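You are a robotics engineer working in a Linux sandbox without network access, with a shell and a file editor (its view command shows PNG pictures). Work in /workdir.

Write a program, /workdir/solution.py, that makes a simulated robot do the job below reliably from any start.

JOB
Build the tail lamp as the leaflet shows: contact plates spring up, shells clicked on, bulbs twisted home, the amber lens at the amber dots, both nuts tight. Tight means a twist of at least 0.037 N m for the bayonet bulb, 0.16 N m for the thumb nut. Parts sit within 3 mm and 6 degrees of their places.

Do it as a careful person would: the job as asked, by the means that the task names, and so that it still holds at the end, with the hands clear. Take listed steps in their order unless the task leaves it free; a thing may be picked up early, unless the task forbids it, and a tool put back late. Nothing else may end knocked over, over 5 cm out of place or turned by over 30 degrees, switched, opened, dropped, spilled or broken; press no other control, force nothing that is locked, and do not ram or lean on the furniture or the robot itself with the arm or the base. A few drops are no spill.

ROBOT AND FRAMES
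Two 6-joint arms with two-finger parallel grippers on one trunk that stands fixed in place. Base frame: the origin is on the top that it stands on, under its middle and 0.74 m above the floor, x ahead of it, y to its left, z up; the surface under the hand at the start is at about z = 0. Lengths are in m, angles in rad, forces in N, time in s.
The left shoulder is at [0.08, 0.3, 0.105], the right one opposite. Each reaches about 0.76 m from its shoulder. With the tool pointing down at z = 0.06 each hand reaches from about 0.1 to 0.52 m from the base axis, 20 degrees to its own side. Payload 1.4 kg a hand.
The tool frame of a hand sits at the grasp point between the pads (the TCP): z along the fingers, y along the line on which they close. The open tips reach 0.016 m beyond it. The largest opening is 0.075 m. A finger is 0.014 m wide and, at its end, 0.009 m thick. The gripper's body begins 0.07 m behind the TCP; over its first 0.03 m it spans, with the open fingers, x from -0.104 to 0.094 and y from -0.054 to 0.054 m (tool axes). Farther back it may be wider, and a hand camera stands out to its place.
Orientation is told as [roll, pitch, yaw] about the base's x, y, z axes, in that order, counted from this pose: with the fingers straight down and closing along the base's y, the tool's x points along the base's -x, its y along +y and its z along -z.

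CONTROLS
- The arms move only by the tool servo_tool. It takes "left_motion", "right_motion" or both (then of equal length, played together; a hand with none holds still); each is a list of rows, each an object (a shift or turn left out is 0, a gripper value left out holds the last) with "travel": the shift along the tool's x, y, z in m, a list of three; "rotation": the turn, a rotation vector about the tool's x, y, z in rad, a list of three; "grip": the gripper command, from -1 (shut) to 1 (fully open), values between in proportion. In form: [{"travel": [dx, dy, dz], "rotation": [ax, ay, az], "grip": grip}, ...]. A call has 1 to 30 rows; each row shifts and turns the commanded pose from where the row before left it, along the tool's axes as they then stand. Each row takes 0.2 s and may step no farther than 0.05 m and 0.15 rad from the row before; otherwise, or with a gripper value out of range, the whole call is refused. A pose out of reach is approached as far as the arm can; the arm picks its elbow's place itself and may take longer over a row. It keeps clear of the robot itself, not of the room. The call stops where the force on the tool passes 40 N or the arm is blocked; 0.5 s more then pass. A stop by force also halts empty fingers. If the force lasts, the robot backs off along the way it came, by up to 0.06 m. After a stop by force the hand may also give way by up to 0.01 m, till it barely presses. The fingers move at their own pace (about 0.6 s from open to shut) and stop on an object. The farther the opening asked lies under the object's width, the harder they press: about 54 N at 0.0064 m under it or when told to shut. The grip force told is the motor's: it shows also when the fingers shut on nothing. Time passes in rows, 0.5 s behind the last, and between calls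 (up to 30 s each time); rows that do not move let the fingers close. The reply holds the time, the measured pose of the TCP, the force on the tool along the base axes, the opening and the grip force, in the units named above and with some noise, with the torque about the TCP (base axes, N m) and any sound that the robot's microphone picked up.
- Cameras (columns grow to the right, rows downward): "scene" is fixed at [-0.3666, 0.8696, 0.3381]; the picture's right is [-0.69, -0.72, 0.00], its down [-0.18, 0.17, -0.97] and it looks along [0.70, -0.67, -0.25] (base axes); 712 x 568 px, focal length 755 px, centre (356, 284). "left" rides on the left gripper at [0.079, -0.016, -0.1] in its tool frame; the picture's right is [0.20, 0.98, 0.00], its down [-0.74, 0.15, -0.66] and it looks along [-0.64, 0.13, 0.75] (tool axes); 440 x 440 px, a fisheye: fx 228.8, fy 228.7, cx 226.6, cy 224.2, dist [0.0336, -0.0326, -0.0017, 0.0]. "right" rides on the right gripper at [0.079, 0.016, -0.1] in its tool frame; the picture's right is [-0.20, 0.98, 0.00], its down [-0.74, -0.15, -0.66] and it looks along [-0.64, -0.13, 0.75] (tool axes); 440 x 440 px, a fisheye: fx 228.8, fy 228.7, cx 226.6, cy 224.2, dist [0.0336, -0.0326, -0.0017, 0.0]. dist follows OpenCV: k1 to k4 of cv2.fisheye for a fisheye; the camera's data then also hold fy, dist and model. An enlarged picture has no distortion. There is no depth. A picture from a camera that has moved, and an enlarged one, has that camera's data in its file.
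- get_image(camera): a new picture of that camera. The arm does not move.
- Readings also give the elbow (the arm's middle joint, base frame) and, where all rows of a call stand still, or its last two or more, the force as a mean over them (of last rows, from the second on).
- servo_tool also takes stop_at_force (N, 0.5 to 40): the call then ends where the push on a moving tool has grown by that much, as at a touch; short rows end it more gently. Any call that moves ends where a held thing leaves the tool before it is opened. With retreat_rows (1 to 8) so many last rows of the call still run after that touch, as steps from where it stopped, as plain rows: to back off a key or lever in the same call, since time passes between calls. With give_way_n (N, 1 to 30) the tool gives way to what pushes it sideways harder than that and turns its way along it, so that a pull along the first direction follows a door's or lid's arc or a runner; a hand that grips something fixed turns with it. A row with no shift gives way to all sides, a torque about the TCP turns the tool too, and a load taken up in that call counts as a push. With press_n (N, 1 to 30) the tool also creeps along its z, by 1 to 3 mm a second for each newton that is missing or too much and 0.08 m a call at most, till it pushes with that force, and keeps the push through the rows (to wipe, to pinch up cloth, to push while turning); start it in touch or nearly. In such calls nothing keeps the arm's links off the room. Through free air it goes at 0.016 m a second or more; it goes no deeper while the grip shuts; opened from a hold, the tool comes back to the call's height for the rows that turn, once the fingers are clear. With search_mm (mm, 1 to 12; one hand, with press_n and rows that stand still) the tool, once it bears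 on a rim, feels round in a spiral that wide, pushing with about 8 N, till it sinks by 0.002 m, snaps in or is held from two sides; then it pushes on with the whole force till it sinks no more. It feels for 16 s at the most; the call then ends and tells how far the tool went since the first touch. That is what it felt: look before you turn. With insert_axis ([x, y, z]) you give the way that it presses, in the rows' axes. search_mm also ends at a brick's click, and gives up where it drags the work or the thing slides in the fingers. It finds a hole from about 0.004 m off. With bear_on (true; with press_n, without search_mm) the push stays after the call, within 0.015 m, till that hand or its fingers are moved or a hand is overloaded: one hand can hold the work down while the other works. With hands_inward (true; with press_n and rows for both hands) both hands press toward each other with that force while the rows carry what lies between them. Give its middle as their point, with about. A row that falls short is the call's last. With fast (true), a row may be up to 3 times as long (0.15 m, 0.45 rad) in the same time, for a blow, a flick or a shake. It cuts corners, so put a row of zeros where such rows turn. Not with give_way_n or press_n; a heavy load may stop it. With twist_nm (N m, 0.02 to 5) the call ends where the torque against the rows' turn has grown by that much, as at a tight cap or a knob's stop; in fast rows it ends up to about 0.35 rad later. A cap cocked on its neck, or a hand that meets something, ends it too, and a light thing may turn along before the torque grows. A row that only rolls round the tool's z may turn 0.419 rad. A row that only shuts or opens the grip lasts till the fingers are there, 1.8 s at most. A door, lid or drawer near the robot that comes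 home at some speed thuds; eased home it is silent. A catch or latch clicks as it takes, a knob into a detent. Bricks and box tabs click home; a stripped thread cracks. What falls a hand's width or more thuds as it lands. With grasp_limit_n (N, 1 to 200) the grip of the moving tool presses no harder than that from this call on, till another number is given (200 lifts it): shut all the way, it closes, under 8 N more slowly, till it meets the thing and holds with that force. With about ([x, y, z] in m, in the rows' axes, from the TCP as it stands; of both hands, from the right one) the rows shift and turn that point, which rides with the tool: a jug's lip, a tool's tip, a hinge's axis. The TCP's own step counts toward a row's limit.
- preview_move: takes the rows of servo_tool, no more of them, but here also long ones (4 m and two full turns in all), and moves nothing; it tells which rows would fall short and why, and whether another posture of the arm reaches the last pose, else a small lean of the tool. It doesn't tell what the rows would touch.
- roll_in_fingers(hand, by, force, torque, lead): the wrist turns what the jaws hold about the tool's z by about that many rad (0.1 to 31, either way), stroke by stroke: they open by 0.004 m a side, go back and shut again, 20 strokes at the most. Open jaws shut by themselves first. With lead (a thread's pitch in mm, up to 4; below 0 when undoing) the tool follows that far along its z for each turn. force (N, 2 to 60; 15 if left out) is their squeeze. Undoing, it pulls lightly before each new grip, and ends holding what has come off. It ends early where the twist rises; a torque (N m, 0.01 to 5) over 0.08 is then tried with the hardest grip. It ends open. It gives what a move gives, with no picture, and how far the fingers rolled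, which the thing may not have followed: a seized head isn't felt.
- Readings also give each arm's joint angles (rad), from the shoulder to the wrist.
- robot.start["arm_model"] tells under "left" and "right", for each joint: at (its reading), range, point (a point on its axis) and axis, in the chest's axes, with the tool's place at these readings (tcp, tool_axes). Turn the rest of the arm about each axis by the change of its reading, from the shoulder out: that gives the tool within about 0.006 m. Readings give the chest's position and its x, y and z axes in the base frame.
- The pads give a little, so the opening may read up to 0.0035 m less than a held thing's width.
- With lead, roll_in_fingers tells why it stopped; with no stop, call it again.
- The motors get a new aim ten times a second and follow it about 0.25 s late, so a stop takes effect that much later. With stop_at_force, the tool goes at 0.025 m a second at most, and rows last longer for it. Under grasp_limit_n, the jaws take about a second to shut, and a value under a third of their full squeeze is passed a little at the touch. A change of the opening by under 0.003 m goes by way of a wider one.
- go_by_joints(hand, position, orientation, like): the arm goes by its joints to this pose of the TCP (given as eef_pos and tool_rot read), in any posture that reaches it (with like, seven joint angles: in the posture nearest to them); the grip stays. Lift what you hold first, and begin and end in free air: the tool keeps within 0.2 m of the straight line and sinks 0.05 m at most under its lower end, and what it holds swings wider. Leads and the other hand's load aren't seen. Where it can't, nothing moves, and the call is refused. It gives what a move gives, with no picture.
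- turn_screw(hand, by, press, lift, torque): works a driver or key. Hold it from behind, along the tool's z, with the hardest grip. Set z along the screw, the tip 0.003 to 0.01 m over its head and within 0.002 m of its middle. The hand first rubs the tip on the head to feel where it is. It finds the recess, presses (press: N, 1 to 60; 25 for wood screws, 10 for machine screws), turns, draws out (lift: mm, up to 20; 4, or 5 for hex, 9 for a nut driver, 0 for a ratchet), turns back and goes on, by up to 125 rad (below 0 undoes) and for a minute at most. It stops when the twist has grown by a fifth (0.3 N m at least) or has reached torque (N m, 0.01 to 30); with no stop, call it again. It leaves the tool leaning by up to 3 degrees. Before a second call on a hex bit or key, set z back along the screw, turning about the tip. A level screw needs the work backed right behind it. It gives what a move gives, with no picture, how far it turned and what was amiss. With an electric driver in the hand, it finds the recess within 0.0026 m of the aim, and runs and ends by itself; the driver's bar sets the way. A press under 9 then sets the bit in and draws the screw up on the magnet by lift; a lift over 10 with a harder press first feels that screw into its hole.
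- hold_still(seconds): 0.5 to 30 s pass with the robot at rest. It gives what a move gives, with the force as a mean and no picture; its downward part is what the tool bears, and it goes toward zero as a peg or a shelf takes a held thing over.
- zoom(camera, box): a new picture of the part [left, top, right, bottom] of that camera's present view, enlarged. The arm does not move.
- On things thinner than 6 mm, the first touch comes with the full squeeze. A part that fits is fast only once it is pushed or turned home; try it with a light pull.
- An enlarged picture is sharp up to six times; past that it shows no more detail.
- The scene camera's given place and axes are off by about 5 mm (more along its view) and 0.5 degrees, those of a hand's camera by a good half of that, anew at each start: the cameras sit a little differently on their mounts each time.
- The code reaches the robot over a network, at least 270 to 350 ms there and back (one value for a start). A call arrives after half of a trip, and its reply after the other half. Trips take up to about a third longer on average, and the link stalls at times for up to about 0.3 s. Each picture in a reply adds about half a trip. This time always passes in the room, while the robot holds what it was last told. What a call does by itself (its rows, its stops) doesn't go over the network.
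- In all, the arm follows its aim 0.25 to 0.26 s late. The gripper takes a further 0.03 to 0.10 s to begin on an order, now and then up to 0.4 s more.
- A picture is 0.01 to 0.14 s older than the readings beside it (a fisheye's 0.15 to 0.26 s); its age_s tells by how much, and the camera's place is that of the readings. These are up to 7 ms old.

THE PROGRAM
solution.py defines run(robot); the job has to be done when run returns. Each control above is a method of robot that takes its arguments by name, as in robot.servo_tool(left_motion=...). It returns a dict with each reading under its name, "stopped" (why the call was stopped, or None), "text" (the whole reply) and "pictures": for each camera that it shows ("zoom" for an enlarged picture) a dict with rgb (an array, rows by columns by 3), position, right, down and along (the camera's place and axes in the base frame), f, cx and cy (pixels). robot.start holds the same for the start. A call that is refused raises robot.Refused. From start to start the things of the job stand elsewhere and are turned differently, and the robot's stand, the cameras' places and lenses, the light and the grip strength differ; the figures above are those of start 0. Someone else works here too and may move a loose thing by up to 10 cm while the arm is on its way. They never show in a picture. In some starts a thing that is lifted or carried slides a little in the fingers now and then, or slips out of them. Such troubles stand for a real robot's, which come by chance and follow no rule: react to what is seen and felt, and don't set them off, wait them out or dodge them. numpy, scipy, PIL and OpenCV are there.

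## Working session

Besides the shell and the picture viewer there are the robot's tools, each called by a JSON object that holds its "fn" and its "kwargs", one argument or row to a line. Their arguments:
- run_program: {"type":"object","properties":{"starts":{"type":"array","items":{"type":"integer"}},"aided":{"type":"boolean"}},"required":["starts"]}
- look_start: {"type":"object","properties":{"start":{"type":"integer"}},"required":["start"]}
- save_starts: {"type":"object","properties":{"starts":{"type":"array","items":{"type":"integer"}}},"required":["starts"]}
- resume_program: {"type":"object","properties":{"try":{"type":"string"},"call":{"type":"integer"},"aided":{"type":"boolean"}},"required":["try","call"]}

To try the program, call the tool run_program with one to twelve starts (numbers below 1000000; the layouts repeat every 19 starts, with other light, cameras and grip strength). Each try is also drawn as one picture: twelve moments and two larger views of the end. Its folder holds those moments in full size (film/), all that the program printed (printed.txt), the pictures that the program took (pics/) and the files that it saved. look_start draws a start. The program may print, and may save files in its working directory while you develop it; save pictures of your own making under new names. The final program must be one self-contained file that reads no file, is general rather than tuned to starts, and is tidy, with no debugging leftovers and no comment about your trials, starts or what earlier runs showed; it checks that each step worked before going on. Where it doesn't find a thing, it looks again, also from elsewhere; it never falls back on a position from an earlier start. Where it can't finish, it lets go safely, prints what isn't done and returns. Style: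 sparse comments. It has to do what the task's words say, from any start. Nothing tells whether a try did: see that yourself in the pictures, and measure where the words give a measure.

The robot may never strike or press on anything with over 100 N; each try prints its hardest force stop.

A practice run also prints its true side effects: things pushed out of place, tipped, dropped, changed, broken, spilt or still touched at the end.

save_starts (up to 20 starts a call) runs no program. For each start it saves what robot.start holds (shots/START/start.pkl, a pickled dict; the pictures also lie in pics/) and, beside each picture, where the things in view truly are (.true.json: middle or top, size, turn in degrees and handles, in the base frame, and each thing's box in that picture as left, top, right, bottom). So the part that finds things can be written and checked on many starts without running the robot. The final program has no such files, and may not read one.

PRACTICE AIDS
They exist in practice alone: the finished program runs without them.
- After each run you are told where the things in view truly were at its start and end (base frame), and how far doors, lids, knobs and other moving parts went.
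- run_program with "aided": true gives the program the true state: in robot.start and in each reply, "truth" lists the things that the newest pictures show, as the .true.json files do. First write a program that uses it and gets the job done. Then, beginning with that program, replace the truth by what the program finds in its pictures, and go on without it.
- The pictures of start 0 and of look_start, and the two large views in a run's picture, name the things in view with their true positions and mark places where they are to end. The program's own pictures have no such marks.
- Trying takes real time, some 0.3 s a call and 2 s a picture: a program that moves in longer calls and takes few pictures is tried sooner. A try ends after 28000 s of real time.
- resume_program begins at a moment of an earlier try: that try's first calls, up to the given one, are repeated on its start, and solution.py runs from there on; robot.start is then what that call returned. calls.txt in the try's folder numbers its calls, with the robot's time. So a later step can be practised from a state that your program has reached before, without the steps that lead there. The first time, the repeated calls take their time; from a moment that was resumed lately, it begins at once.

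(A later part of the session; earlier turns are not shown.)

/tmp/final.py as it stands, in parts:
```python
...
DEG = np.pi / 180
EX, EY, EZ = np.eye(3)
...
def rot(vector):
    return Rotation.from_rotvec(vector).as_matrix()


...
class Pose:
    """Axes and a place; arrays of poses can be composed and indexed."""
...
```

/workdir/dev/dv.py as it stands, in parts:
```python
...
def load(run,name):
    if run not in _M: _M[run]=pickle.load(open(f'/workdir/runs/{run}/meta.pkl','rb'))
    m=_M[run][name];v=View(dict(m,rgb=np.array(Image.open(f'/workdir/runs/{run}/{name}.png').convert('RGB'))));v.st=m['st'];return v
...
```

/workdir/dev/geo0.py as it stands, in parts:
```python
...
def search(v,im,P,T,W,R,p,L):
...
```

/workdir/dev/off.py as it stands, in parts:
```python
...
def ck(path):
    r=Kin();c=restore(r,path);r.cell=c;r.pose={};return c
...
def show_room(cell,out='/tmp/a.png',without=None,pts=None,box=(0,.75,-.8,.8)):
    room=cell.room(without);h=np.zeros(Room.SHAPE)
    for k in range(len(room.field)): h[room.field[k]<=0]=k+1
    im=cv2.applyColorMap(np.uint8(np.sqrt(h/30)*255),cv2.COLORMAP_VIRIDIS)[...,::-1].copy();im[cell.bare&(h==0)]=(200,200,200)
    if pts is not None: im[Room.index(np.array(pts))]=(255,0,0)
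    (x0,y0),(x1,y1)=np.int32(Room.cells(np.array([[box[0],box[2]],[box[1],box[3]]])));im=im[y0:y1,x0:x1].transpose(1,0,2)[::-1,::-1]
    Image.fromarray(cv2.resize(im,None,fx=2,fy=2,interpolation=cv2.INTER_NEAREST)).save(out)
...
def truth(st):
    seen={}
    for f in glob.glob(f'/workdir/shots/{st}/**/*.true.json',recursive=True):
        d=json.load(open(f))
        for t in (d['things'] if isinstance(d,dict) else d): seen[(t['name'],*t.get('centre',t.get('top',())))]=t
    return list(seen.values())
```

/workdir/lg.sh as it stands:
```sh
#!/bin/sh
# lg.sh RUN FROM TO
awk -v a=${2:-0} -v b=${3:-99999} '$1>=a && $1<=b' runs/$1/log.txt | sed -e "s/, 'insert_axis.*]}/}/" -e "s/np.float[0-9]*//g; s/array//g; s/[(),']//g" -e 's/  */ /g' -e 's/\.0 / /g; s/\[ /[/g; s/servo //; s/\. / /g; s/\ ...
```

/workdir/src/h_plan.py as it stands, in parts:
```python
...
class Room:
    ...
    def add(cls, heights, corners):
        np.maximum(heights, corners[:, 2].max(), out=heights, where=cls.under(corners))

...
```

{"fn": "run_program", "kwargs": {
  "starts": [38,39,40,41,42,43,44,45,46,47,48,49],
  "aided": true
}}

```text
start 38: the program ran to its end; ended at 1781 s after 740 calls; force stops 0; side effects: none; picture: runs/029_start38/film.png
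truly, at the start (base frame, m): bulb contact plate middle [0.184, 0.472, 0.007], turned -44.0 degrees; bulb contact plate middle [0.248, 0.349, 0.005], turned -129.0 degrees; bulb contact plate middle [0.294, 0.288, 0.007], turned -5.0 degrees; amber lens middle [0.454, 0.332, 0.031], turned -6.0 degrees; red lens middle [0.483, 0.508, 0.031], turned -117.0 degrees; white lens middle [0.429, 0.416, 0.031], turned 76.0 degrees; bezel middle [0.477, -0.223, 0.017], turned -88.0 degrees; socket shell middle [0.278, 0.412, 0.017], turned 23.0 degrees; bayonet bulb middle [0.167, -0.104, 0.019], turned -55.0 degrees; socket shell middle [0.343, 0.442, 0.017], turned -81.0 degrees; bayonet bulb middle [0.128, -0.18, 0.019], turned -162.0 degrees; socket shell middle [0.476, 0.184, 0.017], turned 81.0 degrees; bayonet bulb middle [0.302, -0.2, 0.019], turned -12.0 degrees; thumb nut middle [0.365, -0.101, 0.008], turned 166.0 degrees; thumb nut middle [0.394, -0.252, 0.008], turned 85.0 degrees; bezel rest middle [0.477, -0.223, 0.007], turned -88.0 degrees
truly, at the end (base frame, m): amber lens middle [0.36, 0.167, 0.047], turned -34.0 degrees; red lens middle [0.36, 0.101, 0.047], turned 78.0 degrees; white lens middle [0.36, 0.035, 0.047], turned -56.0 degrees; bezel middle [0.36, 0.102, 0.026], turned -90.0 degrees; thumb nut middle [0.359, 0.226, 0.036], turned 172.0 degrees; thumb nut middle [0.36, -0.024, 0.036], turned 64.0 degrees; plate board middle [0.184, 0.359, 0.009], turned -65.0 degrees; bulb block middle [0.26, -0.175, 0.009], turned -90.0 degrees; bezel rest middle [0.477, -0.223, 0.007], turned -88.0 degrees; taped shell carton middle [0.655, -0.42, 0.043], turned -95.0 degrees
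The tail lamp is built.

start 39: the program ran to its end; ended at 1934 s after 810 calls; force stops 0; side effects: none; picture: runs/029_start39/film.png
truly, at the start (base frame, m): bulb contact plate middle [0.246, 0.535, 0.007], turned 53.0 degrees; bulb contact plate middle [0.212, 0.342, 0.025], turned -166.0 degrees; bulb contact plate middle [0.24, 0.274, 0.011], turned 29.0 degrees; amber lens middle [0.476, 0.31, 0.031], turned 43.0 degrees; red lens middle [0.463, 0.518, 0.031], turned 96.0 degrees; white lens middle [0.416, 0.43, 0.031], turned 93.0 degrees; bezel middle [0.476, -0.098, 0.017], turned -93.0 degrees; socket shell middle [0.324, 0.563, 0.017], turned 69.0 degrees; bayonet bulb middle [0.218, -0.052, 0.019], turned -73.0 degrees; socket shell middle [0.282, 0.409, 0.017], turned 44.0 degrees; bayonet bulb middle [0.189, -0.172, 0.019], turned -13.0 degrees; socket shell middle [0.347, 0.363, 0.017], turned 100.0 degrees; bayonet bulb middle [0.354, -0.265, 0.019], turned 51.0 degrees; thumb nut middle [0.259, 0.015, 0.008], turned -108.0 degrees; thumb nut middle [0.337, -0.1, 0.008], turned 79.0 degrees; bezel rest middle [0.476, -0.098, 0.007], turned -93.0 degrees
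truly, at the end (base frame, m): amber lens middle [0.36, 0.217, 0.047], turned -32.0 degrees; red lens middle [0.36, 0.151, 0.047], turned -111.0 degrees; white lens middle [0.36, 0.085, 0.047], turned -13.0 degrees; bezel middle [0.36, 0.151, 0.026], turned -90.0 degrees; thumb nut middle [0.361, 0.276, 0.036], turned -3.0 degrees; thumb nut middle [0.36, 0.026, 0.036], turned -126.0 degrees; plate board middle [0.212, 0.341, 0.009], turned -96.0 degrees; bulb block middle [0.26, -0.125, 0.009], turned -90.0 degrees; bezel rest middle [0.476, -0.098, 0.007], turned -93.0 degrees; tail lamp back middle [0.36, 0.151, 0.022], turned -90.0 degrees; taped shell carton middle [0.655, -0.37, 0.043], turned -95.0 degrees
The tail lamp is built.

start 40: the program ran to its end; ended at 1621 s after 660 calls; force stops 0; side effects: stock lenses was pushed out of place; picture: runs/029_start40/film.png
truly, at the start (base frame, m): bulb contact plate middle [0.161, 0.04, 0.007], turned 96.0 degrees; bulb contact plate middle [0.157, -0.033, 0.025], turned -130.0 degrees; bulb contact plate middle [0.25, -0.104, 0.007], turned 55.0 degrees; amber lens middle [0.44, -0.09, 0.031], turned 47.0 degrees; red lens middle [0.444, 0.18, 0.031], turned -174.0 degrees; white lens middle [0.586, 0.008, 0.031], turned -113.0 degrees; bezel middle [0.479, -0.64, 0.017], turned -96.0 degrees; socket shell middle [0.292, -0.035, 0.017], turned 1.0 degrees; bayonet bulb middle [0.186, -0.418, 0.019], turned 14.0 degrees; socket shell middle [0.372, 0.0, 0.017], turned -95.0 degrees; bayonet bulb middle [0.143, -0.504, 0.019], turned -91.0 degrees; socket shell middle [0.24, -0.197, 0.017], turned 46.0 degrees; bayonet bulb middle [0.315, -0.584, 0.019], turned 60.0 degrees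; thumb nut middle [0.239, -0.425, 0.008], turned -136.0 degrees; thumb nut middle [0.386, -0.603, 0.008], turned -16.0 degrees; bulb block middle [0.26, -0.575, 0.009], turned -90.0 degrees
truly, at the end (base frame, m): amber lens middle [0.361, -0.233, 0.047], turned 48.0 degrees; red lens middle [0.361, -0.299, 0.047], turned 61.0 degrees; white lens middle [0.361, -0.365, 0.047], turned -96.0 degrees; bezel middle [0.36, -0.299, 0.026], turned 90.0 degrees; thumb nut middle [0.361, -0.174, 0.036], turned 14.0 degrees; thumb nut middle [0.361, -0.424, 0.036], turned -82.0 degrees; bulb block middle [0.26, -0.575, 0.009], turned -90.0 degrees; tail lamp back middle [0.361, -0.299, 0.022], turned -90.0 degrees; taped lens carton middle [0.624, 0.303, 0.065], turned -120.0 degrees; plate board middle [0.157, -0.033, 0.009], turned -60.0 degrees; bezel rest middle [0.478, -0.64, 0.007], turned -96.0 degrees
The tail lamp is built.

start 41: the program ran to its end; ended at 1521 s after 632 calls; force stops 0; side effects: none; picture: runs/029_start41/film.png
truly, at the start (base frame, m): bulb contact plate middle [0.2, 0.523, 0.007], turned -173.0 degrees; bulb contact plate middle [0.217, 0.458, 0.007], turned 63.0 degrees; bulb contact plate middle [0.198, 0.335, 0.007], turned 51.0 degrees; amber lens middle [0.357, 0.307, 0.031], turned -72.0 degrees; red lens middle [0.37, 0.517, 0.031], turned 145.0 degrees; white lens middle [0.416, 0.413, 0.031], turned -25.0 degrees; bezel middle [0.39, -0.119, 0.017], turned -90.0 degrees; socket shell middle [0.256, 0.533, 0.017], turned 166.0 degrees; bayonet bulb middle [0.171, -0.016, 0.019], turned -160.0 degrees; socket shell middle [0.281, 0.452, 0.017], turned 13.0 degrees; bayonet bulb middle [0.294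, -0.079, 0.019], turned -100.0 degrees; socket shell middle [0.307, 0.393, 0.017], turned 91.0 degrees; bayonet bulb middle [0.256, -0.239, 0.019], turned -145.0 degrees; thumb nut middle [0.25, -0.077, 0.008], turned -94.0 degrees; thumb nut middle [0.278, -0.124, 0.008], turned 49.0 degrees; taped shell carton middle [0.555, -0.37, 0.043], turned -95.0 degrees
truly, at the end (base frame, m): amber lens middle [0.26, 0.217, 0.047], turned -146.0 degrees; red lens middle [0.26, 0.15, 0.047], turned 79.0 degrees; white lens middle [0.26, 0.085, 0.047], turned -145.0 degrees; bezel middle [0.26, 0.151, 0.026], turned -90.0 degrees; thumb nut middle [0.261, 0.276, 0.036], turned 32.0 degrees; thumb nut middle [0.26, 0.026, 0.036], turned -5.0 degrees; plate board middle [0.16, 0.44, 0.009], turned -90.0 degrees; bulb block middle [0.16, -0.125, 0.009], turned -90.0 degrees; bezel rest middle [0.39, -0.119, 0.007], turned -90.0 degrees; taped shell carton middle [0.555, -0.37, 0.043], turned -95.0 degrees; tail lamp back middle [0.26, 0.151, 0.022], turned -90.0 degrees
The tail lamp is built.

start 42: the program ran to its end; ended at 1568 s after 645 calls; force stops 0; side effects: none; picture: runs/029_start42/film.png
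truly, at the start (base frame, m): bulb contact plate middle [0.194, 0.548, 0.021], turned 135.0 degrees; bulb contact plate middle [0.123, 0.532, 0.007], turned -55.0 degrees; bulb contact plate middle [0.214, 0.399, 0.007], turned 65.0 degrees; amber lens middle [0.389, 0.494, 0.031], turned 57.0 degrees; red lens middle [0.441, 0.659, 0.031], turned -91.0 degrees; white lens middle [0.526, 0.503, 0.031], turned -170.0 degrees; bezel middle [0.434, -0.07, 0.017], turned -92.0 degrees; socket shell middle [0.118, 0.648, 0.017], turned 129.0 degrees; bayonet bulb middle [0.117, 0.124, 0.019], turned -7.0 degrees; socket shell middle [0.278, 0.568, 0.017], turned -152.0 degrees; bayonet bulb middle [0.21, -0.025, 0.024], turned 90.0 degrees; socket shell middle [0.398, 0.391, 0.017], turned 2.0 degrees; bayonet bulb middle [0.124, 0.029, 0.019], turned 172.0 degrees; thumb nut middle [0.423, 0.105, 0.008], turned 151.0 degrees; thumb nut middle [0.314, -0.086, 0.008], turned 43.0 degrees; plate board middle [0.193, 0.519, 0.009], turned -91.0 degrees
truly, at the end (base frame, m): amber lens middle [0.31, 0.317, 0.047], turned 10.0 degrees; red lens middle [0.31, 0.25, 0.047], turned -48.0 degrees; white lens middle [0.31, 0.184, 0.047], turned 111.0 degrees; bezel middle [0.309, 0.249, 0.026], turned -90.0 degrees; thumb nut middle [0.311, 0.376, 0.036], turned 11.0 degrees; thumb nut middle [0.31, 0.126, 0.036], turned -161.0 degrees; plate board middle [0.193, 0.519, 0.009], turned -91.0 degrees; bulb block middle [0.21, -0.026, 0.009], turned -90.0 degrees; tail lamp back middle [0.31, 0.251, 0.022], turned -90.0 degrees; bezel rest middle [0.434, -0.07, 0.007], turned -92.0 degrees; taped shell carton middle [0.605, -0.27, 0.043], turned -95.0 degrees
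The tail lamp is built.

start 43: the program ran to its end; ended at 2513 s after 937 calls; force stops 1, the hardest at 44 N; side effects: none; picture: runs/029_start43/film.png
truly, at the start (base frame, m): bulb contact plate middle [0.191, 0.348, 0.025], turned -69.0 degrees; bulb contact plate middle [0.207, 0.41, 0.007], turned -20.0 degrees; bulb contact plate middle [0.246, 0.286, 0.005], turned 160.0 degrees; amber lens middle [0.473, 0.315, 0.031], turned 140.0 degrees; red lens middle [0.598, 0.416, 0.031], turned -177.0 degrees; white lens middle [0.281, 0.415, 0.031], turned -10.0 degrees; bezel middle [0.476, -0.149, 0.017], turned -91.0 degrees; socket shell middle [0.468, 0.465, 0.017], turned 135.0 degrees; bayonet bulb middle [0.074, -0.058, 0.019], turned -13.0 degrees; socket shell middle [0.374, 0.376, 0.017], turned 94.0 degrees; bayonet bulb middle [0.211, -0.055, 0.019], turned -6.0 degrees; socket shell middle [0.334, 0.309, 0.017], turned 37.0 degrees; bayonet bulb middle [0.182, -0.191, 0.019], turned 66.0 degrees; thumb nut middle [0.257, 0.009, 0.008], turned -126.0 degrees; thumb nut middle [0.404, -0.174, 0.008], turned -163.0 degrees; bezel rest middle [0.476, -0.149, 0.007], turned -91.0 degrees
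truly, at the end (base frame, m): bulb contact plate middle [0.36, 0.033, 0.027], turned 15.0 degrees; amber lens middle [0.473, 0.315, 0.031], turned 140.0 degrees; red lens middle [0.598, 0.416, 0.031], turned -177.0 degrees; white lens middle [0.286, 0.407, 0.031], turned -10.0 degrees; bezel middle [0.476, -0.149, 0.017], turned -91.0 degrees; socket shell middle [0.36, 0.165, 0.033], turned 6.0 degrees; bayonet bulb middle [0.343, 0.067, 0.026], turned -92.0 degrees; socket shell middle [0.36, 0.099, 0.033], turned 35.0 degrees; bayonet bulb middle [0.36, 0.165, 0.053], turned 112.0 degrees; socket shell middle [0.36, 0.033, 0.033], turned -12.0 degrees; bayonet bulb middle [0.36, 0.099, 0.053], turned 69.0 degrees; thumb nut middle [0.257, 0.009, 0.008], turned -126.0 degrees; thumb nut middle [0.404, -0.174, 0.008], turned -163.0 degrees; plate board middle [0.196, 0.3, 0.009], turned -84.0 degrees; bulb block middle [0.26, -0.175, 0.009], turned -90.0 degrees; bezel rest middle [0.476, -0.149, 0.007], turned -91.0 degrees
Stopped: the bulb is not where it was
Not done: 1 x bulb, 1 x amber lens, 1 x red lens, 1 x white lens, 1 x bezel, 2 x thumb nut

start 44: the program ran to its end; ended at 1565 s after 661 calls; force stops 0; side effects: none; picture: runs/029_start44/film.png
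truly, at the start (base frame, m): bulb contact plate middle [0.122, 0.55, 0.007], turned -87.0 degrees; bulb contact plate middle [0.123, 0.464, 0.007], turned 7.0 degrees; bulb contact plate middle [0.144, 0.397, 0.007], turned 163.0 degrees; amber lens middle [0.424, 0.316, 0.031], turned -81.0 degrees; red lens middle [0.334, 0.694, 0.031], turned 61.0 degrees; white lens middle [0.421, 0.489, 0.031], turned 13.0 degrees; bezel middle [0.41, -0.123, 0.017], turned -77.0 degrees; socket shell middle [0.31, 0.617, 0.017], turned -95.0 degrees; bayonet bulb middle [0.25, 0.076, 0.019], turned 139.0 degrees; socket shell middle [0.338, 0.533, 0.017], turned 96.0 degrees; bayonet bulb middle [0.144, -0.033, 0.019], turned 159.0 degrees; socket shell middle [0.343, 0.427, 0.017], turned -136.0 degrees; bayonet bulb middle [0.099, 0.048, 0.019], turned 17.0 degrees; thumb nut middle [0.284, -0.013, 0.008], turned -36.0 degrees; thumb nut middle [0.278, -0.107, 0.008], turned 84.0 degrees; bezel rest middle [0.41, -0.123, 0.007], turned -77.0 degrees
truly, at the end (base frame, m): amber lens middle [0.31, 0.267, 0.047], turned -79.0 degrees; red lens middle [0.31, 0.2, 0.047], turned 167.0 degrees; white lens middle [0.31, 0.134, 0.047], turned -122.0 degrees; bezel middle [0.309, 0.199, 0.026], turned -90.0 degrees; thumb nut middle [0.31, 0.326, 0.036], turned 124.0 degrees; thumb nut middle [0.311, 0.076, 0.036], turned -114.0 degrees; plate board middle [0.199, 0.493, 0.009], turned -90.0 degrees; bulb block middle [0.21, -0.075, 0.009], turned -90.0 degrees; bezel rest middle [0.41, -0.123, 0.007], turned -77.0 degrees; tail lamp back middle [0.31, 0.201, 0.022], turned -90.0 degrees; taped shell carton middle [0.605, -0.32, 0.043], turned -95.0 degrees
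The tail lamp is built.

start 45: the program ran to its end; ended at 1804 s after 721 calls; force stops 0; side effects: none; picture: runs/029_start45/film.png
truly, at the start (base frame, m): bulb contact plate middle [0.154, 0.078, 0.007], turned 48.0 degrees; bulb contact plate middle [0.121, 0.012, 0.007], turned 180.0 degrees; bulb contact plate middle [0.244, -0.102, 0.007], turned 58.0 degrees; amber lens middle [0.424, -0.147, 0.031], turned 82.0 degrees; red lens middle [0.394, 0.161, 0.031], turned -75.0 degrees; white lens middle [0.533, 0.024, 0.031], turned 95.0 degrees; bezel middle [0.42, -0.577, 0.017], turned -96.0 degrees; socket shell middle [0.283, 0.168, 0.017], turned 138.0 degrees; bayonet bulb middle [0.332, -0.492, 0.019], turned -159.0 degrees; socket shell middle [0.385, 0.035, 0.017], turned -154.0 degrees; bayonet bulb middle [0.154, -0.45, 0.019], turned -70.0 degrees; socket shell middle [0.364, -0.034, 0.017], turned 75.0 degrees; bayonet bulb middle [0.116, -0.59, 0.019], turned 114.0 degrees; thumb nut middle [0.203, -0.401, 0.008], turned 132.0 degrees; thumb nut middle [0.34, -0.588, 0.008], turned 30.0 degrees; bulb block middle [0.21, -0.525, 0.009], turned -90.0 degrees
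truly, at the end (base frame, m): amber lens middle [0.31, -0.183, 0.047], turned 56.0 degrees; red lens middle [0.31, -0.249, 0.047], turned -78.0 degrees; white lens middle [0.31, -0.315, 0.047], turned -18.0 degrees; bezel middle [0.309, -0.25, 0.026], turned -90.0 degrees; socket shell middle [0.31, -0.315, 0.033], turned 32.0 degrees; thumb nut middle [0.31, -0.124, 0.036], turned -35.0 degrees; thumb nut middle [0.31, -0.374, 0.036], turned 129.0 degrees; bulb block middle [0.21, -0.525, 0.009], turned -90.0 degrees; plate board middle [0.21, 0.04, 0.009], turned -90.0 degrees; tail lamp back middle [0.31, -0.249, 0.022], turned -90.0 degrees; bezel rest middle [0.42, -0.577, 0.007], turned -96.0 degrees; taped lens carton middle [0.595, 0.25, 0.065], turned -87.0 degrees
The tail lamp is built.

start 46: the program ran to its end; ended at 2035 s after 842 calls; force stops 0; side effects: none; picture: runs/029_start46/film.png
truly, at the start (base frame, m): bulb contact plate middle [0.253, 0.395, 0.008], turned 66.0 degrees; bulb contact plate middle [0.193, 0.299, 0.007], turned -34.0 degrees; bulb contact plate middle [0.28, 0.182, 0.007], turned 26.0 degrees; amber lens middle [0.437, 0.219, 0.031], turned 136.0 degrees; red lens middle [0.465, 0.417, 0.031], turned -100.0 degrees; white lens middle [0.44, 0.339, 0.031], turned 105.0 degrees; bezel middle [0.486, -0.251, 0.017], turned -88.0 degrees; socket shell middle [0.353, 0.353, 0.017], turned 82.0 degrees; bayonet bulb middle [0.223, -0.144, 0.019], turned -94.0 degrees; socket shell middle [0.216, 0.147, 0.017], turned 60.0 degrees; bayonet bulb middle [0.339, -0.217, 0.019], turned 16.0 degrees; socket shell middle [0.34, 0.252, 0.017], turned 49.0 degrees; bayonet bulb middle [0.222, -0.447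, 0.019], turned -34.0 degrees; thumb nut middle [0.383, -0.331, 0.008], turned -19.0 degrees; thumb nut middle [0.378, -0.265, 0.008], turned -159.0 degrees; bezel rest middle [0.486, -0.251, 0.007], turned -88.0 degrees
truly, at the end (base frame, m): amber lens middle [0.36, 0.067, 0.047], turned 122.0 degrees; red lens middle [0.36, 0.001, 0.047], turned 125.0 degrees; white lens middle [0.36, -0.066, 0.047], turned 15.0 degrees; bezel middle [0.359, -0.001, 0.026], turned 90.0 degrees; thumb nut middle [0.361, -0.124, 0.036], turned -22.0 degrees; thumb nut middle [0.36, 0.126, 0.036], turned 24.0 degrees; bulb block middle [0.26, -0.275, 0.009], turned -90.0 degrees; plate board middle [0.262, 0.292, 0.009], turned -100.0 degrees; bezel rest middle [0.486, -0.251, 0.007], turned -88.0 degrees
The tail lamp is built.

start 47: the program ran to its end; ended at 1703 s after 604 calls; force stops 0; side effects: none; picture: runs/029_start47/film.png
truly, at the start (base frame, m): bulb contact plate middle [0.129, 0.181, 0.012], turned 23.0 degrees; bulb contact plate middle [0.21, 0.212, 0.007], turned 45.0 degrees; bulb contact plate middle [0.159, 0.018, 0.012], turned 70.0 degrees; amber lens middle [0.392, 0.191, 0.031], turned -174.0 degrees; red lens middle [0.476, 0.328, 0.031], turned -81.0 degrees; white lens middle [0.394, 0.282, 0.031], turned 122.0 degrees; bezel middle [0.465, -0.411, 0.017], turned -75.0 degrees; socket shell middle [0.221, 0.38, 0.017], turned 165.0 degrees; bayonet bulb middle [0.203, -0.287, 0.019], turned -71.0 degrees; socket shell middle [0.273, 0.196, 0.017], turned -151.0 degrees; socket shell middle [0.237, 0.083, 0.017], turned 104.0 degrees; bayonet bulb middle [0.33, -0.401, 0.019], turned 166.0 degrees; thumb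 nut middle [0.263, -0.256, 0.008], turned 92.0 degrees; thumb nut middle [0.354, -0.496, 0.008], turned 30.0 degrees; bezel rest middle [0.465, -0.411, 0.007], turned -75.0 degrees; bulb block middle [0.26, -0.375, 0.009], turned -90.0 degrees
truly, at the end (base frame, m): bulb contact plate middle [0.129, 0.181, 0.012], turned 23.0 degrees; bulb contact plate middle [0.36, -0.1, 0.027], turned -75.0 degrees; bulb contact plate middle [0.36, -0.166, 0.027], turned 105.0 degrees; amber lens middle [0.392, 0.191, 0.031], turned -174.0 degrees; red lens middle [0.476, 0.328, 0.031], turned -81.0 degrees; white lens middle [0.394, 0.282, 0.031], turned 122.0 degrees; bezel middle [0.465, -0.411, 0.017], turned -75.0 degrees; socket shell middle [0.221, 0.38, 0.017], turned 165.0 degrees; bayonet bulb middle [0.203, -0.287, 0.019], turned -71.0 degrees; socket shell middle [0.271, 0.195, 0.017], turned -151.0 degrees; bayonet bulb middle [0.144, -0.401, 0.019], turned -25.0 degrees; socket shell middle [0.237, 0.083, 0.017], turned 104.0 degrees; bayonet bulb middle [0.33, -0.401, 0.019], turned 166.0 degrees; thumb nut middle [0.263, -0.256, 0.008], turned 92.0 degrees; thumb nut middle [0.354, -0.496, 0.008], turned 30.0 degrees; bulb block middle [0.26, -0.375, 0.009], turned -90.0 degrees
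Stopped: the contact plate cannot be reached
Not done: 1 x contact plate, 3 x socket shell, 3 x bulb, 1 x amber lens, 1 x red lens, 1 x white lens, 1 x bezel, 2 x thumb nut

start 48: the program ran to its end; ended at 539 s after 192 calls; force stops 0; side effects: none; picture: runs/029_start48/film.png
truly, at the start (base frame, m): bulb contact plate middle [0.218, 0.486, 0.007], turned -141.0 degrees; bulb contact plate middle [0.193, 0.389, 0.012], turned 158.0 degrees; bulb contact plate middle [0.133, 0.267, 0.017], turned -66.0 degrees; amber lens middle [0.473, 0.27, 0.031], turned 59.0 degrees; red lens middle [0.474, 0.567, 0.031], turned 97.0 degrees; white lens middle [0.575, 0.405, 0.031], turned -66.0 degrees; bezel middle [0.434, -0.237, 0.017], turned -100.0 degrees; socket shell middle [0.243, 0.382, 0.017], turned -98.0 degrees; bayonet bulb middle [0.19, 0.02, 0.019], turned -152.0 degrees; socket shell middle [0.332, 0.463, 0.017], turned 31.0 degrees; bayonet bulb middle [0.189, -0.129, 0.019], turned -172.0 degrees; socket shell middle [0.363, 0.335, 0.017], turned -72.0 degrees; bayonet bulb middle [0.303, -0.275, 0.019], turned -149.0 degrees; thumb nut middle [0.235, -0.064, 0.008], turned -119.0 degrees; thumb nut middle [0.312, -0.183, 0.008], turned 19.0 degrees; bezel rest middle [0.434, -0.237, 0.007], turned -100.0 degrees
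truly, at the end (base frame, m): bulb contact plate middle [0.36, 0.1, 0.027], turned -120.0 degrees; bulb contact plate middle [0.36, 0.033, 0.027], turned 45.0 degrees; bulb contact plate middle [0.133, 0.267, 0.017], turned -66.0 degrees; amber lens middle [0.473, 0.27, 0.031], turned 59.0 degrees; red lens middle [0.474, 0.567, 0.031], turned 97.0 degrees; white lens middle [0.575, 0.405, 0.031], turned -66.0 degrees; bezel middle [0.434, -0.237, 0.017], turned -100.0 degrees; socket shell middle [0.243, 0.382, 0.017], turned -98.0 degrees; bayonet bulb middle [0.19, 0.02, 0.019], turned -152.0 degrees; socket shell middle [0.332, 0.463, 0.017], turned 31.0 degrees; bayonet bulb middle [0.189, -0.129, 0.019], turned -172.0 degrees; socket shell middle [0.363, 0.335, 0.017], turned -72.0 degrees; bayonet bulb middle [0.303, -0.275, 0.019], turned -149.0 degrees; thumb nut middle [0.235, -0.064, 0.008], turned -119.0 degrees; thumb nut middle [0.312, -0.183, 0.008], turned 19.0 degrees; plate board middle [0.153, 0.336, 0.009], turned -97.0 degrees
Stopped: there is no clear way to a pose
Not done: 1 x contact plate, 3 x socket shell, 3 x bulb, 1 x amber lens, 1 x red lens, 1 x white lens, 1 x bezel, 2 x thumb nut

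start 49: the program ran to its end; ended at 1553 s after 651 calls; force stops 0; side effects: none; picture: runs/029_start49/film.png
truly, at the start (base frame, m): bulb contact plate middle [0.139, -0.055, 0.017], turned -172.0 degrees; bulb contact plate middle [0.201, 0.015, 0.007], turned 36.0 degrees; bulb contact plate middle [0.211, -0.096, 0.007], turned -55.0 degrees; amber lens middle [0.472, -0.043, 0.031], turned -132.0 degrees; red lens middle [0.469, 0.195, 0.031], turned -5.0 degrees; white lens middle [0.483, 0.097, 0.031], turned -122.0 degrees; bezel middle [0.468, -0.595, 0.017], turned -94.0 degrees; socket shell middle [0.303, 0.012, 0.017], turned 64.0 degrees; bayonet bulb middle [0.341, -0.588, 0.019], turned -42.0 degrees; socket shell middle [0.385, -0.006, 0.017], turned -62.0 degrees; bayonet bulb middle [0.099, -0.496, 0.019], turned 55.0 degrees; socket shell middle [0.252, -0.202, 0.017], turned 130.0 degrees; bayonet bulb middle [0.275, -0.725, 0.019], turned -28.0 degrees; thumb nut middle [0.361, -0.534, 0.008], turned 152.0 degrees; thumb nut middle [0.398, -0.683, 0.008], turned 87.0 degrees; bulb block middle [0.26, -0.575, 0.009], turned -90.0 degrees
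truly, at the end (base frame, m): amber lens middle [0.36, -0.233, 0.047], turned 168.0 degrees; red lens middle [0.36, -0.299, 0.047], turned -88.0 degrees; white lens middle [0.36, -0.365, 0.047], turned 133.0 degrees; bezel middle [0.36, -0.299, 0.026], turned 90.0 degrees; thumb nut middle [0.361, -0.174, 0.036], turned -45.0 degrees; thumb nut middle [0.36, -0.424, 0.036], turned 7.0 degrees; bulb block middle [0.26, -0.575, 0.009], turned -90.0 degrees; tail lamp back middle [0.36, -0.299, 0.022], turned -90.0 degrees; plate board middle [0.135, -0.124, 0.009], turned -81.0 degrees; bezel rest middle [0.467, -0.595, 0.007], turned -94.0 degrees; taped lens carton middle [0.645, 0.2, 0.065], turned -87.0 degrees
The tail lamp is built.
```

```bash
cd /workdir
for s in 38 39 40 41 42 43 44 45 46 47 48 49; do echo "== $s $(tail -1 runs/029_start$s/log.txt)"; grep -E "FAILED|STUCK|heard: (pop|thud|crack)|sits False|tight False|REFUSED|## survey" runs/029_start$s/log.txt | cut -c1-110 | sed -e 's/  */ /g' | head -14; done
```

```text
== 38 739 cpu 280
0 ## survey
358 REFUSED go_by_joints a call was refused: it found no way there; nothing moved
358 FAILED in call a call was refused: it found no way there; nothing moved
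358 FAILED in travel the left hand did not get where it was sent
386 l 20 t895 [359.3 40.4 70.3] F [0 1 2] Tz-0.03 w17.6 {'search_mm': 3, 'press_n': 8} stopped in row 20 (
== 39 810 cpu 237
0 ## survey
110 FAILED in take the contact plate is not where it was
163 sync l [353.9 88.3 38.4] ['heard: pop']
559 >> STUCK thumb_nut 125 l est [-0.9 11.7 35.6] tilt 0 true -2 9 37 36.0 0
569 >> STUCK thumb_nut 125 l est [-1. 11.8 36.4] tilt 0 true -2 9 37 35.0 1
582 >> STUCK thumb_nut 125 l est [-0.2 10.1 36.2] tilt 3 true 0 7 37 38.0 1
593 >> STUCK thumb_nut 125 l est [ 0.5 8.1 35.7] tilt 2 true 1 5 37 37.0 1
605 >> STUCK thumb_nut 125 l est [-0.5 6. 35.8] tilt 3 true 0 3 36 38.0 2
605 FAILED in run the thumb nut does not go into its place
638 >> STUCK thumb_nut 125 l est [-1.2 12. 36. ] tilt 0 true -1 10 37 38.0 1
648 >> STUCK thumb_nut 125 l est [-0.2 11.8 37.1] tilt 0 true 0 9 38 39.0 0
== 40 660 cpu 208
0 ## survey
368 FAILED in take the fingers missed the red lens
382 FAILED in take the fingers missed the red lens
== 41 632 cpu 193
0 ## survey
== 42 645 cpu 201
0 ## survey
397 FAILED in take the white lens is not where it was
== 43 937 cpu 527
0 ## survey
57 FAILED in take the left hand did not get where it was sent
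181 >> STUCK contact_plate 66 l est [-1.8 0.4 22. ] tilt 3 true -1 2 22 -105.0 3
291 FAILED in take the fingers missed the bulb
387 l 23 t942 [356.2 96.6 66.8] F [ 6 -3 1] Tz-0.03 w28.1 ['heard: pop']
390 FAILED in turn the left hand did not get where it was sent
397 FAILED in take the bulb is not where it was
484 ## survey
541 ## survey
610 ## survey
679 ## survey
736 ## survey
805 ## survey
874 ## survey
== 44 661 cpu 198
0 ## survey
350 >> sits False [ 0.9 -3.7 -3. 0.9 -0.2 -0. ]
502 >> STUCK thumb_nut 125 l est [-0.6 9.5 36. ] tilt 1 true 0 7 37 147.0 0
511 >> STUCK thumb_nut 125 l est [ 0.8 10.7 35.7] tilt 1 true 1 9 37 148.0 0
== 45 721 cpu 248
0 ## survey
417 FAILED in travel there is no clear way to a pose
424 FAILED in travel there is no clear way to a pose
559 >> STUCK thumb_nut 125 r est [-0. 11.7 36.9] tilt 1 true 0 10 37 -19.0 1
570 >> STUCK thumb_nut 125 r est [-0.6 11.9 38.2] tilt 0 true -1 9 39 -19.0 1
== 46 842 cpu 270
0 ## survey
104 >> STUCK contact_plate 0 l est [ 2.9 1. 23.5] tilt 2 true 4 2 23 -60.0 1
308 >> STUCK bulb 0 r est [-0. 1.2 44.9] tilt 7 true 2 0 42 23.0 13
321 r 15 t722 [360.8 -2.8 66.5] F [-5 -5 -2] Tz-0.06 w17.2 {'twist_nm': 0.07, 'press_n': 4} stopped in row
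364 r 20 t815 [364.5 -69.7 69.8] F [-1 -1 3] Tz-0.01 w17.2 {'search_mm': 3, 'press_n': 8} stopped in row 2
447 >> sits False [-0.4 1. -3.7 5.8 5.5 0.4]
587 >> STUCK thumb_nut 125 l est [ 2. 6.1 35.8] tilt 2 true 2 4 37 42.0 0
596 >> STUCK thumb_nut 125 l est [-0.7 11. 36.6] tilt 0 true -1 10 37 41.0 1
614 >> tight False
620 FAILED in take the thumb nut is not where it was
649 >> STUCK thumb_nut 125 l est [ 0.7 13.4 35.7] tilt 0 true 2 14 36 64.0 0
== 47 603 cpu 268
0 ## survey
118 FAILED in advance the contact plate cannot be reached
127 FAILED in travel the right hand did not get where it was sent
129 FAILED in advance the contact plate cannot be reached
139 ## survey
205 FAILED in take the left hand did not get where it was sent
218 FAILED in take the right hand did not get where it was sent
230 ## survey
292 ## survey
347 FAILED in advance the contact plate cannot be reached
357 ## survey
423 FAILED in take the left hand did not get where it was sent
436 FAILED in take the right hand did not get where it was sent
448 ## survey
== 48 192 cpu 233
0 ## survey
51 FAILED in advance the contact plate cannot be reached
54 FAILED in advance the contact plate cannot be reached
87 FAILED in take the contact plate is not where it was
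119 FAILED in advance the contact plate cannot be reached
122 FAILED in advance the contact plate cannot be reached
125 FAILED in travel there is no clear way to a pose
130 FAILED in travel there is no clear way to a pose
135 FAILED in travel there is no clear way to a pose
140 FAILED in travel there is no clear way to a pose
145 FAILED in travel there is no clear way to a pose
150 FAILED in travel there is no clear way to a pose
155 FAILED in travel there is no clear way to a pose
162 FAILED in travel the left hand did not get where it was sent
== 49 651 cpu 188
0 ## survey
489 >> STUCK thumb_nut 125 r est [-0.4 12. 37.4] tilt 0 true 0 13 38 -6.0 1
498 >> STUCK thumb_nut 125 r est [-0.2 11.7 36.5] tilt 0 true 1 13 37 -6.0 1
```

View /workdir/runs/029_start40/film.png

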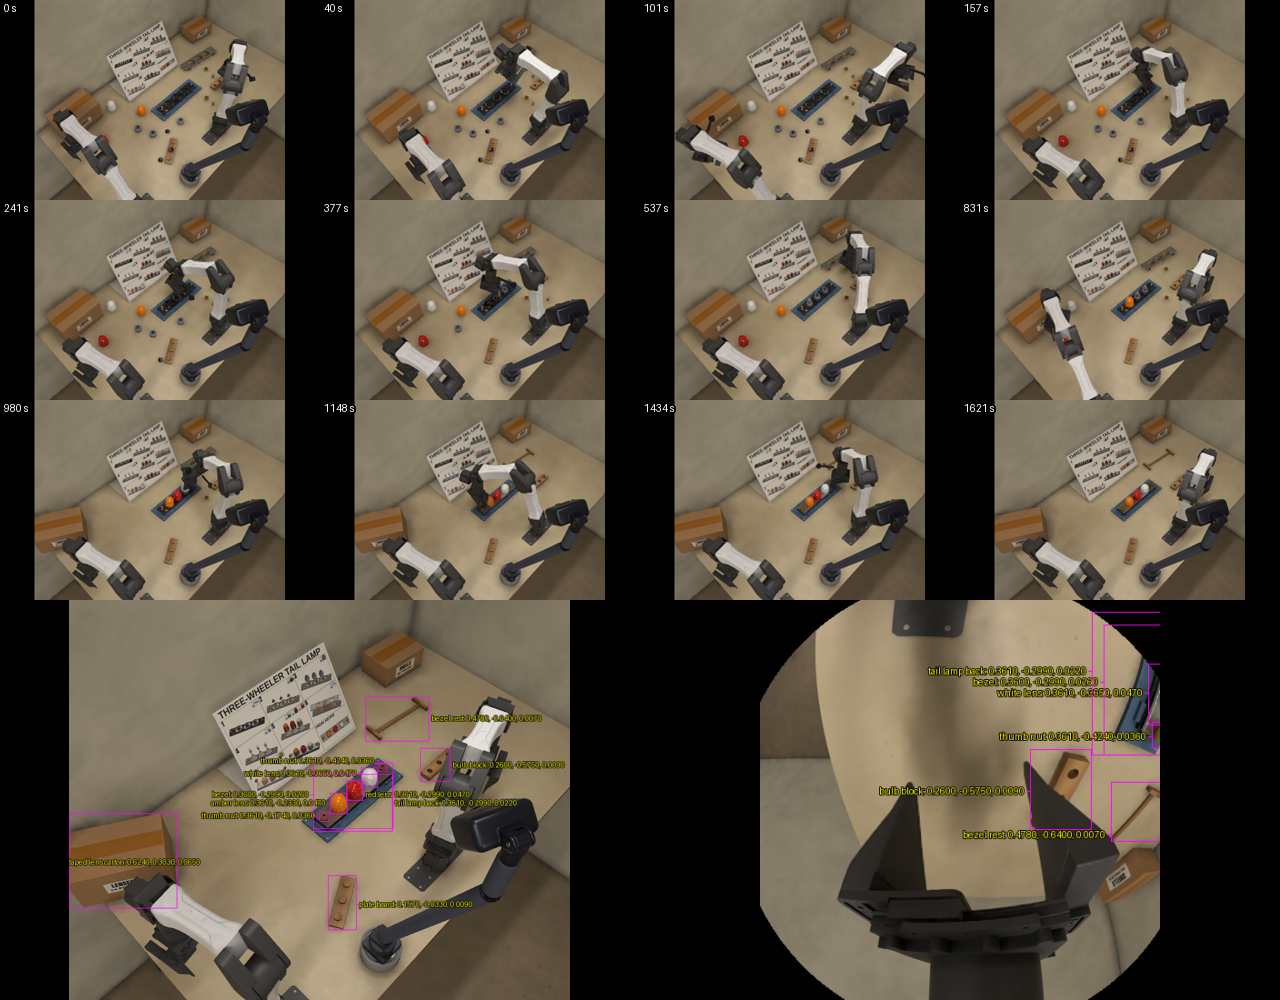

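```bash
cd /workdir; W=150 ./lg.sh 029_start40 354 398 | grep -v "sync" | head -75; cat > /tmp/a.py <<'E'
exec(open('/workdir/dev/off.py').read())
c=ck('029_start40/ck_lens66.pkl')
C=Pose(rot(EZ*-87*DEG),[.645,.2,0])
show_room(c,box=(0,.85,-.3,.7))
print([(t['name'],t.get('size'),t.get('centre')) for t in truth(2) if 'carton' in t['name']])
E
python3 /tmp/a.py
```

```text
354 fit Lamp 0.92 288 [372 -292.9 0.2] d [-0.3 0.2 0.2 0.1 0 -0 ]
355 fit lens 0.64 89 [372.1 -227.1 17.6] d [1 0.1 1.5 0.1 -2.9 -0 ]
355 >> sits True [1 0.1 1.6 0.2 -3.1 -0 ]
356 >> LEFT amber_lens 66 r est [1.3 -0 77.1] tilt 0 true 0 0 16 48 0
356 == checkpoint lens66 cpu 122
356 ## examine red lens [441.9 189.4 30.6] 0.71
357 r 15 t732 [123.2 -487.4 128.9] F [1 -3 3] Tz-0.05 w75.2 
358 l 12 t736 [442.9 185.2 110.7] F [-4 1 -1] Tz-0.06 w74.8 
360 fit lens 0.76 105 [435.9 203.9 -5.1] d [8.2 1.3 -5.1 1.4 -0.7 -0 ]
360 fit lens 0.40 57 [428.1 202.8 60.5] d [0.4 0.3 -0.7 -0 -0.7 0 ]
360 fit lens 0.26 37 [463.3 204.8 25.6] d [1.5 1.9 -1 -0 -0 2.9]
360 fit lens 0.26 37 [462.6 196 26.6] d [1.8 1 -0.1 -0 -0 1.4]
360 fit lens 0.25 35 [461.9 210.7 27.5] d [1.1 -0.1 0.9 -0 0.1 -0.7]
360 fit lens 0.21 31 [431.1 175 28.1] d [-0.3 2.4 1.5 0 0 1.5]
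360 recognised red lens 0.76 [435.9 203.9 -5.1] 1
360 ## take red lens [435.9 203.9 30.6] tilt 0 right cost 3 lean 43 final 0
361 l 13 t744 [221.3 342.1 124.9] F [3 0 1] Tz0.09 w74.8 
362 r 30 t752 [435.1 199.6 93.5] F [-8 -10 -2] Tz-0.04 w66.8 
363 fit lens 0.51 71 [452 201.6 -1.1] d [16.1 -2.2 -1.1 -0 0.1 -0.4]
364 r 6 t755 [451.4 200.3 69 ] F [-9 -10 -1] Tz-0.04 w66.8 
365 fit lens 0.64 90 [445.3 191.9 4 ] d [-6.7 -9.7 5.1 0.5 -0.1 -0.1]
366 r 10 t759 [443.2 188.1 28.2] F [7 8 1] Tz0.06 w66.8 
367 r 3 t760 [443.7 189.2 29.8] F [1 3 -2] Tz0.01 w66.8 
368 r 1 t762 [443.3 188.9 29.7] F [6 6 0] Tz-0.01 w50 {grasp_limit_n: 25} 
368 FAILED in take the fingers missed the red lens
368 ## recover
369 r 1 t763 [443.8 189.4 30.1] F [8 9 0] Tz0.00 w63.9 
370 r 10 t766 [445.3 190.9 95.2] F [-4 -5 -3] Tz0.04 w63.9 
370 ## examine red lens [445.3 191.7 34.6] 1.00
371 r 30 t775 [123.8 -486.1 130.8] F [0 -1 -1] Tz0.01 w75 
372 l 13 t779 [448.1 190.4 114.6] F [-7 3 -2] Tz-0.02 w74.8 
374 fit lens 0.68 90 [436.8 203.3 -5.1] d [7.8 0.8 -5.1 1.4 -0.8 -0 ]
374 fit lens 0.38 54 [429.4 202.4 61.5] d [0.4 -0.2 0.3 0.6 -0.3 0 ]
374 fit lens 0.21 30 [464.2 204.5 27.5] d [1.3 1.8 0.9 -0 0 4 ]
374 fit lens 0.21 29 [463.8 197 27.4] d [1.9 2.2 0.7 -0 0 3.4]
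374 fit lens 0.20 28 [463.3 212 27.3] d [1.4 1.5 0.7 -0 0 1 ]
374 fit lens 0.26 37 [461.1 219.8 29.7] d [2.2 1.9 3.1 -0.1 0.1 -1.1]
374 recognised red lens 0.68 [436.8 203.3 -5.1] 1
374 ## take red lens [436.8 203.3 30.6] tilt 0 right cost 5 lean 43 final 0
375 l 13 t787 [221.5 342.6 125.3] F [5 0 1] Tz0.04 w74.8 
376 r 29 t795 [432.5 201.3 93.7] F [-7 -10 -2] Tz-0.04 w67.4 
377 fit lens 0.48 68 [451.8 195.4 -0.7] d [14.9 -7.9 -0.7 -0 0.1 -0.5]
378 r 6 t798 [450.7 193.1 69.3] F [0 1 2] Tz-0.09 w67.4 
379 fit lens 0.68 97 [445.9 190.8 4.4] d [-5.9 -4.6 5 0.8 -0.1 0.1]
380 r 10 t801 [445.4 187.3 29.1] F [6 7 0] Tz0.07 w67.4 
381 r 3 t803 [444.6 189.5 32.6] F [-4 -4 -3] Tz0.04 w67.4 
382 r 1 t805 [443 187.2 30 ] F [8 11 0] Tz0.00 w49.8 {grasp_limit_n: 25} 
382 FAILED in take the fingers missed the red lens
382 ## recover
383 r 1 t806 [443.8 188.7 32 ] F [6 8 0] Tz0.01 w64 
384 r 10 t809 [445 188.7 95.5] F [-7 -8 -3] Tz-0.01 w64 
384 ## examine red lens [445.9 190.4 35 ] 1.00
385 r 29 t818 [123.7 -487.1 128.8] F [2 -3 2] Tz-0.08 w74.9 
386 l 13 t821 [446.8 188.5 116.1] F [-8 2 -4] Tz0.00 w74.8 
388 fit lens 0.71 97 [439.3 202.1 -5.1] d [8.2 0.7 -5.1 1.3 -0.8 -0 ]
388 fit lens 0.41 59 [431.5 201 61.2] d [0.4 -0.3 -0 0.7 -0.5 0 ]
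388 fit lens 0.26 37 [465.8 196 28 ] d [1.7 2.4 1.4 -0 0 3.7]
388 fit lens 0.26 38 [466.1 203.6 27.4] d [1 2.1 0.8 -0 0.1 4.9]
388 fit lens 0.23 33 [465.9 207.5 27.5] d [1.8 -1.9 0.8 0 0 -4 ]
388 fit lens 0.23 36 [432.6 171.9 27.7] d [-2.2 0.8 1 0.1 -0 -1.7]
388 recognised red lens 0.71 [439.3 202.1 -5.1] 1
388 ## take red lens [439.3 202.1 30.6] tilt 0 left cost 5.2 lean 0 to [324 84 0.] 0
389 l 9 t830 [439.6 202.2 92.3] F [-7 3 -2] Tz0.05 w68 
390 fit lens 0.64 86 [437.5 199.5 -4.1] d [-1.7 -2.5 -4.1 0.9 -0.8 -0.5]
391 l 6 t834 [436.5 199.7 65.8] F [8 -2 1] Tz-0.06 w68 
392 fit lens 0.72 98 [437.2 198.7 -2.8] d [-0.3 -0.8 1.3 1 -0.3 -0 ]
393 l 10 t837 [437.4 197.6 25.4] F [3 -1 2] Tz-0.01 w68 
394 l 1 t840 [438.3 198 25.1] F [-4 2 1] Tz0.01 w44.7 {grasp_limit_n: 25} 
395 l 6 t842 [438.2 197.9 46.1] F [1 0 -3] Tz-0.01 w44.7 
396 fit lens 0.75 74 [437.9 199.5 16.5] d [-0.9 1.6 -0.7 -0.1 0.5 0 ]
397 l 14 t846 [324.9 82 50.6] F [0 0 2] Tz0.00 w44.7 
398 fit lens 0.77 78 [324.9 82.4 20.6] d [0.2 -0.2 -0.6 -0.3 -0.2 -0 ]
[]
```

View /tmp/a.png

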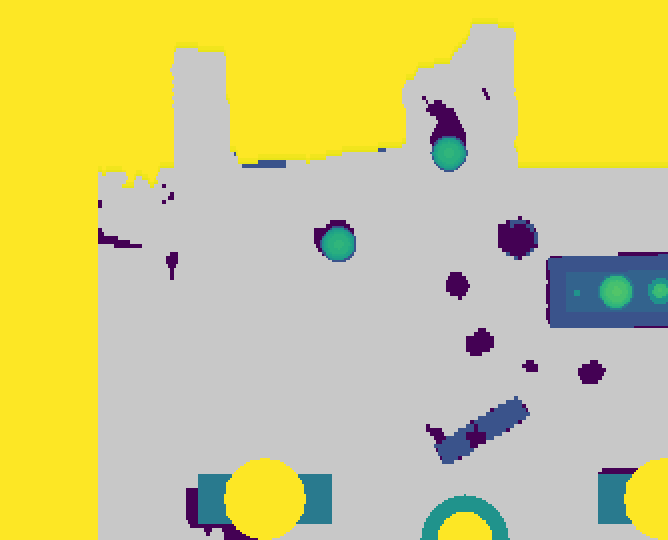

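```bash
cd /workdir; W=150 ./lg.sh 029_start40 420 470 | grep -v "sync" | grep -A26 "examine white" | grep -v "fit lens 0.[1-4]" | head -50; python3 - <<'E'
import json,glob
seen=set()
for f in glob.glob('/workdir/shots/2/**/*.true.json',recursive=True)+glob.glob('/workdir/shots/0/**/*.true.json',recursive=True):
    d=json.load(open(f))
    for t in (d['things'] if isinstance(d,dict) else d):
        if 'carton' in t['name'] and t['name'] not in seen: seen.add(t['name']);print(t)
E
```

```text
432 ## examine white lens [578.2 23.8 30.6] 0.56
433 r 14 t924 [124.5 -485.8 129 ] F [2 -3 2] Tz-0.11 w74.8 
434 l 22 t930 [539.2 27.4 98.7] F [8 -7 2] Tz0.05 w74.6 
436 fit lens 0.69 100 [586.5 31.5 3.3] d [4.5 -1.7 3.3 0.9 -1.4 -0 ]
436 recognised white lens 0.69 [586.5 31.5 3.3] 1
436 ## take white lens [586.5 31.5 30.6] tilt 0 right cost 2.9 lean 43 final 0
437 l 20 t940 [222.1 341.3 126.2] F [4 0 1] Tz-0.06 w74.6 
438 r 30 t951 [578.7 26.4 108.4] F [1 1 2] Tz-0.08 w67.3 
439 r 3 t953 [583.9 30.1 92 ] F [-12 -7 -2] Tz-0.04 w67.3 
440 fit lens 0.71 102 [590.9 21.7 1.5] d [4.5 -9.8 1.5 0.4 -0.2 -0.3]
441 r 5 t955 [586.6 18.8 65.9] F [12 6 2] Tz-0.07 w67.3 
442 fit lens 0.61 87 [591.6 21.9 3.8] d [0.7 0.2 2.3 0.3 -0.1 -0 ]
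443 r 9 t959 [589.8 19.8 34.8] F [0 0 2] Tz0.02 w67.3 
444 r 3 t961 [588.4 20.4 31.7] F [0 0 3] Tz0.04 w67.3 
445 r 1 t963 [590.7 22 32.3] F [-11 -7 0] Tz0.00 w44.8 {grasp_limit_n: 25} 
446 r 6 t965 [592.1 22.2 53.1] F [-1 -1 -4] Tz0.01 w44.8 
447 fit lens 0.80 84 [594.1 23.6 24.4] d [-0.9 -0.3 0.2 0.1 0.2 0 ]
448 r 24 t973 [371.5 -361.8 108.1] F [3 -2 1] Tz-0.07 w44.8 
449 fit Lamp 0.96 200 [372.2 -293 -0.8] d [-0.2 0.2 -0.8 -0.1 -0 0.1]
450 fit lens 0.80 84 [373 -360.7 80.1] d [-0.2 -0.1 0.1 -0 -0 0 ]
450 >> look white_lens -66 r est [-0.9 -1.9 80.1] tilt 1 true -2 -3 80 -97 1
451 r 3 t976 [372.2 -359.6 103.9] F [2 -4 1] Tz-0.06 w44.8 
```

```bash
cd /workdir; ls runs/029_start40/pics | head -5; cat > dev/track.py <<'E'
import sys,glob,json,re
run,pat=sys.argv[1:3];calls=[int(l.split()[0]) for l in open(f'/workdir/runs/{run}/calls.txt') if l.split()[-1] in('zoom','get_image')]
fs=sorted(glob.glob(f'/workdir/runs/{run}/pics/*.png'),key=lambda x:int(x.split('/')[-1].split('_')[0]));last=None
for n,f in zip(calls,fs[-len(calls):]):
    try: d=json.load(open(f[:-4]+'.true.json'))
    except Exception: continue
    now=[(t['name'],t['centre'],t['yaw'],t['tilt'],t['size']) for t in (d['things'] if isinstance(d,dict) else d) if re.search(pat,t['name'])]
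    if now and now!=last: print(n,f.split('/')[-1],now);last=now
E
python3 dev/track.py 029_start40 "lens carton" | head
```

```text
000_left.json
000_left.png
000_right.json
000_right.png
000_scene.json
```

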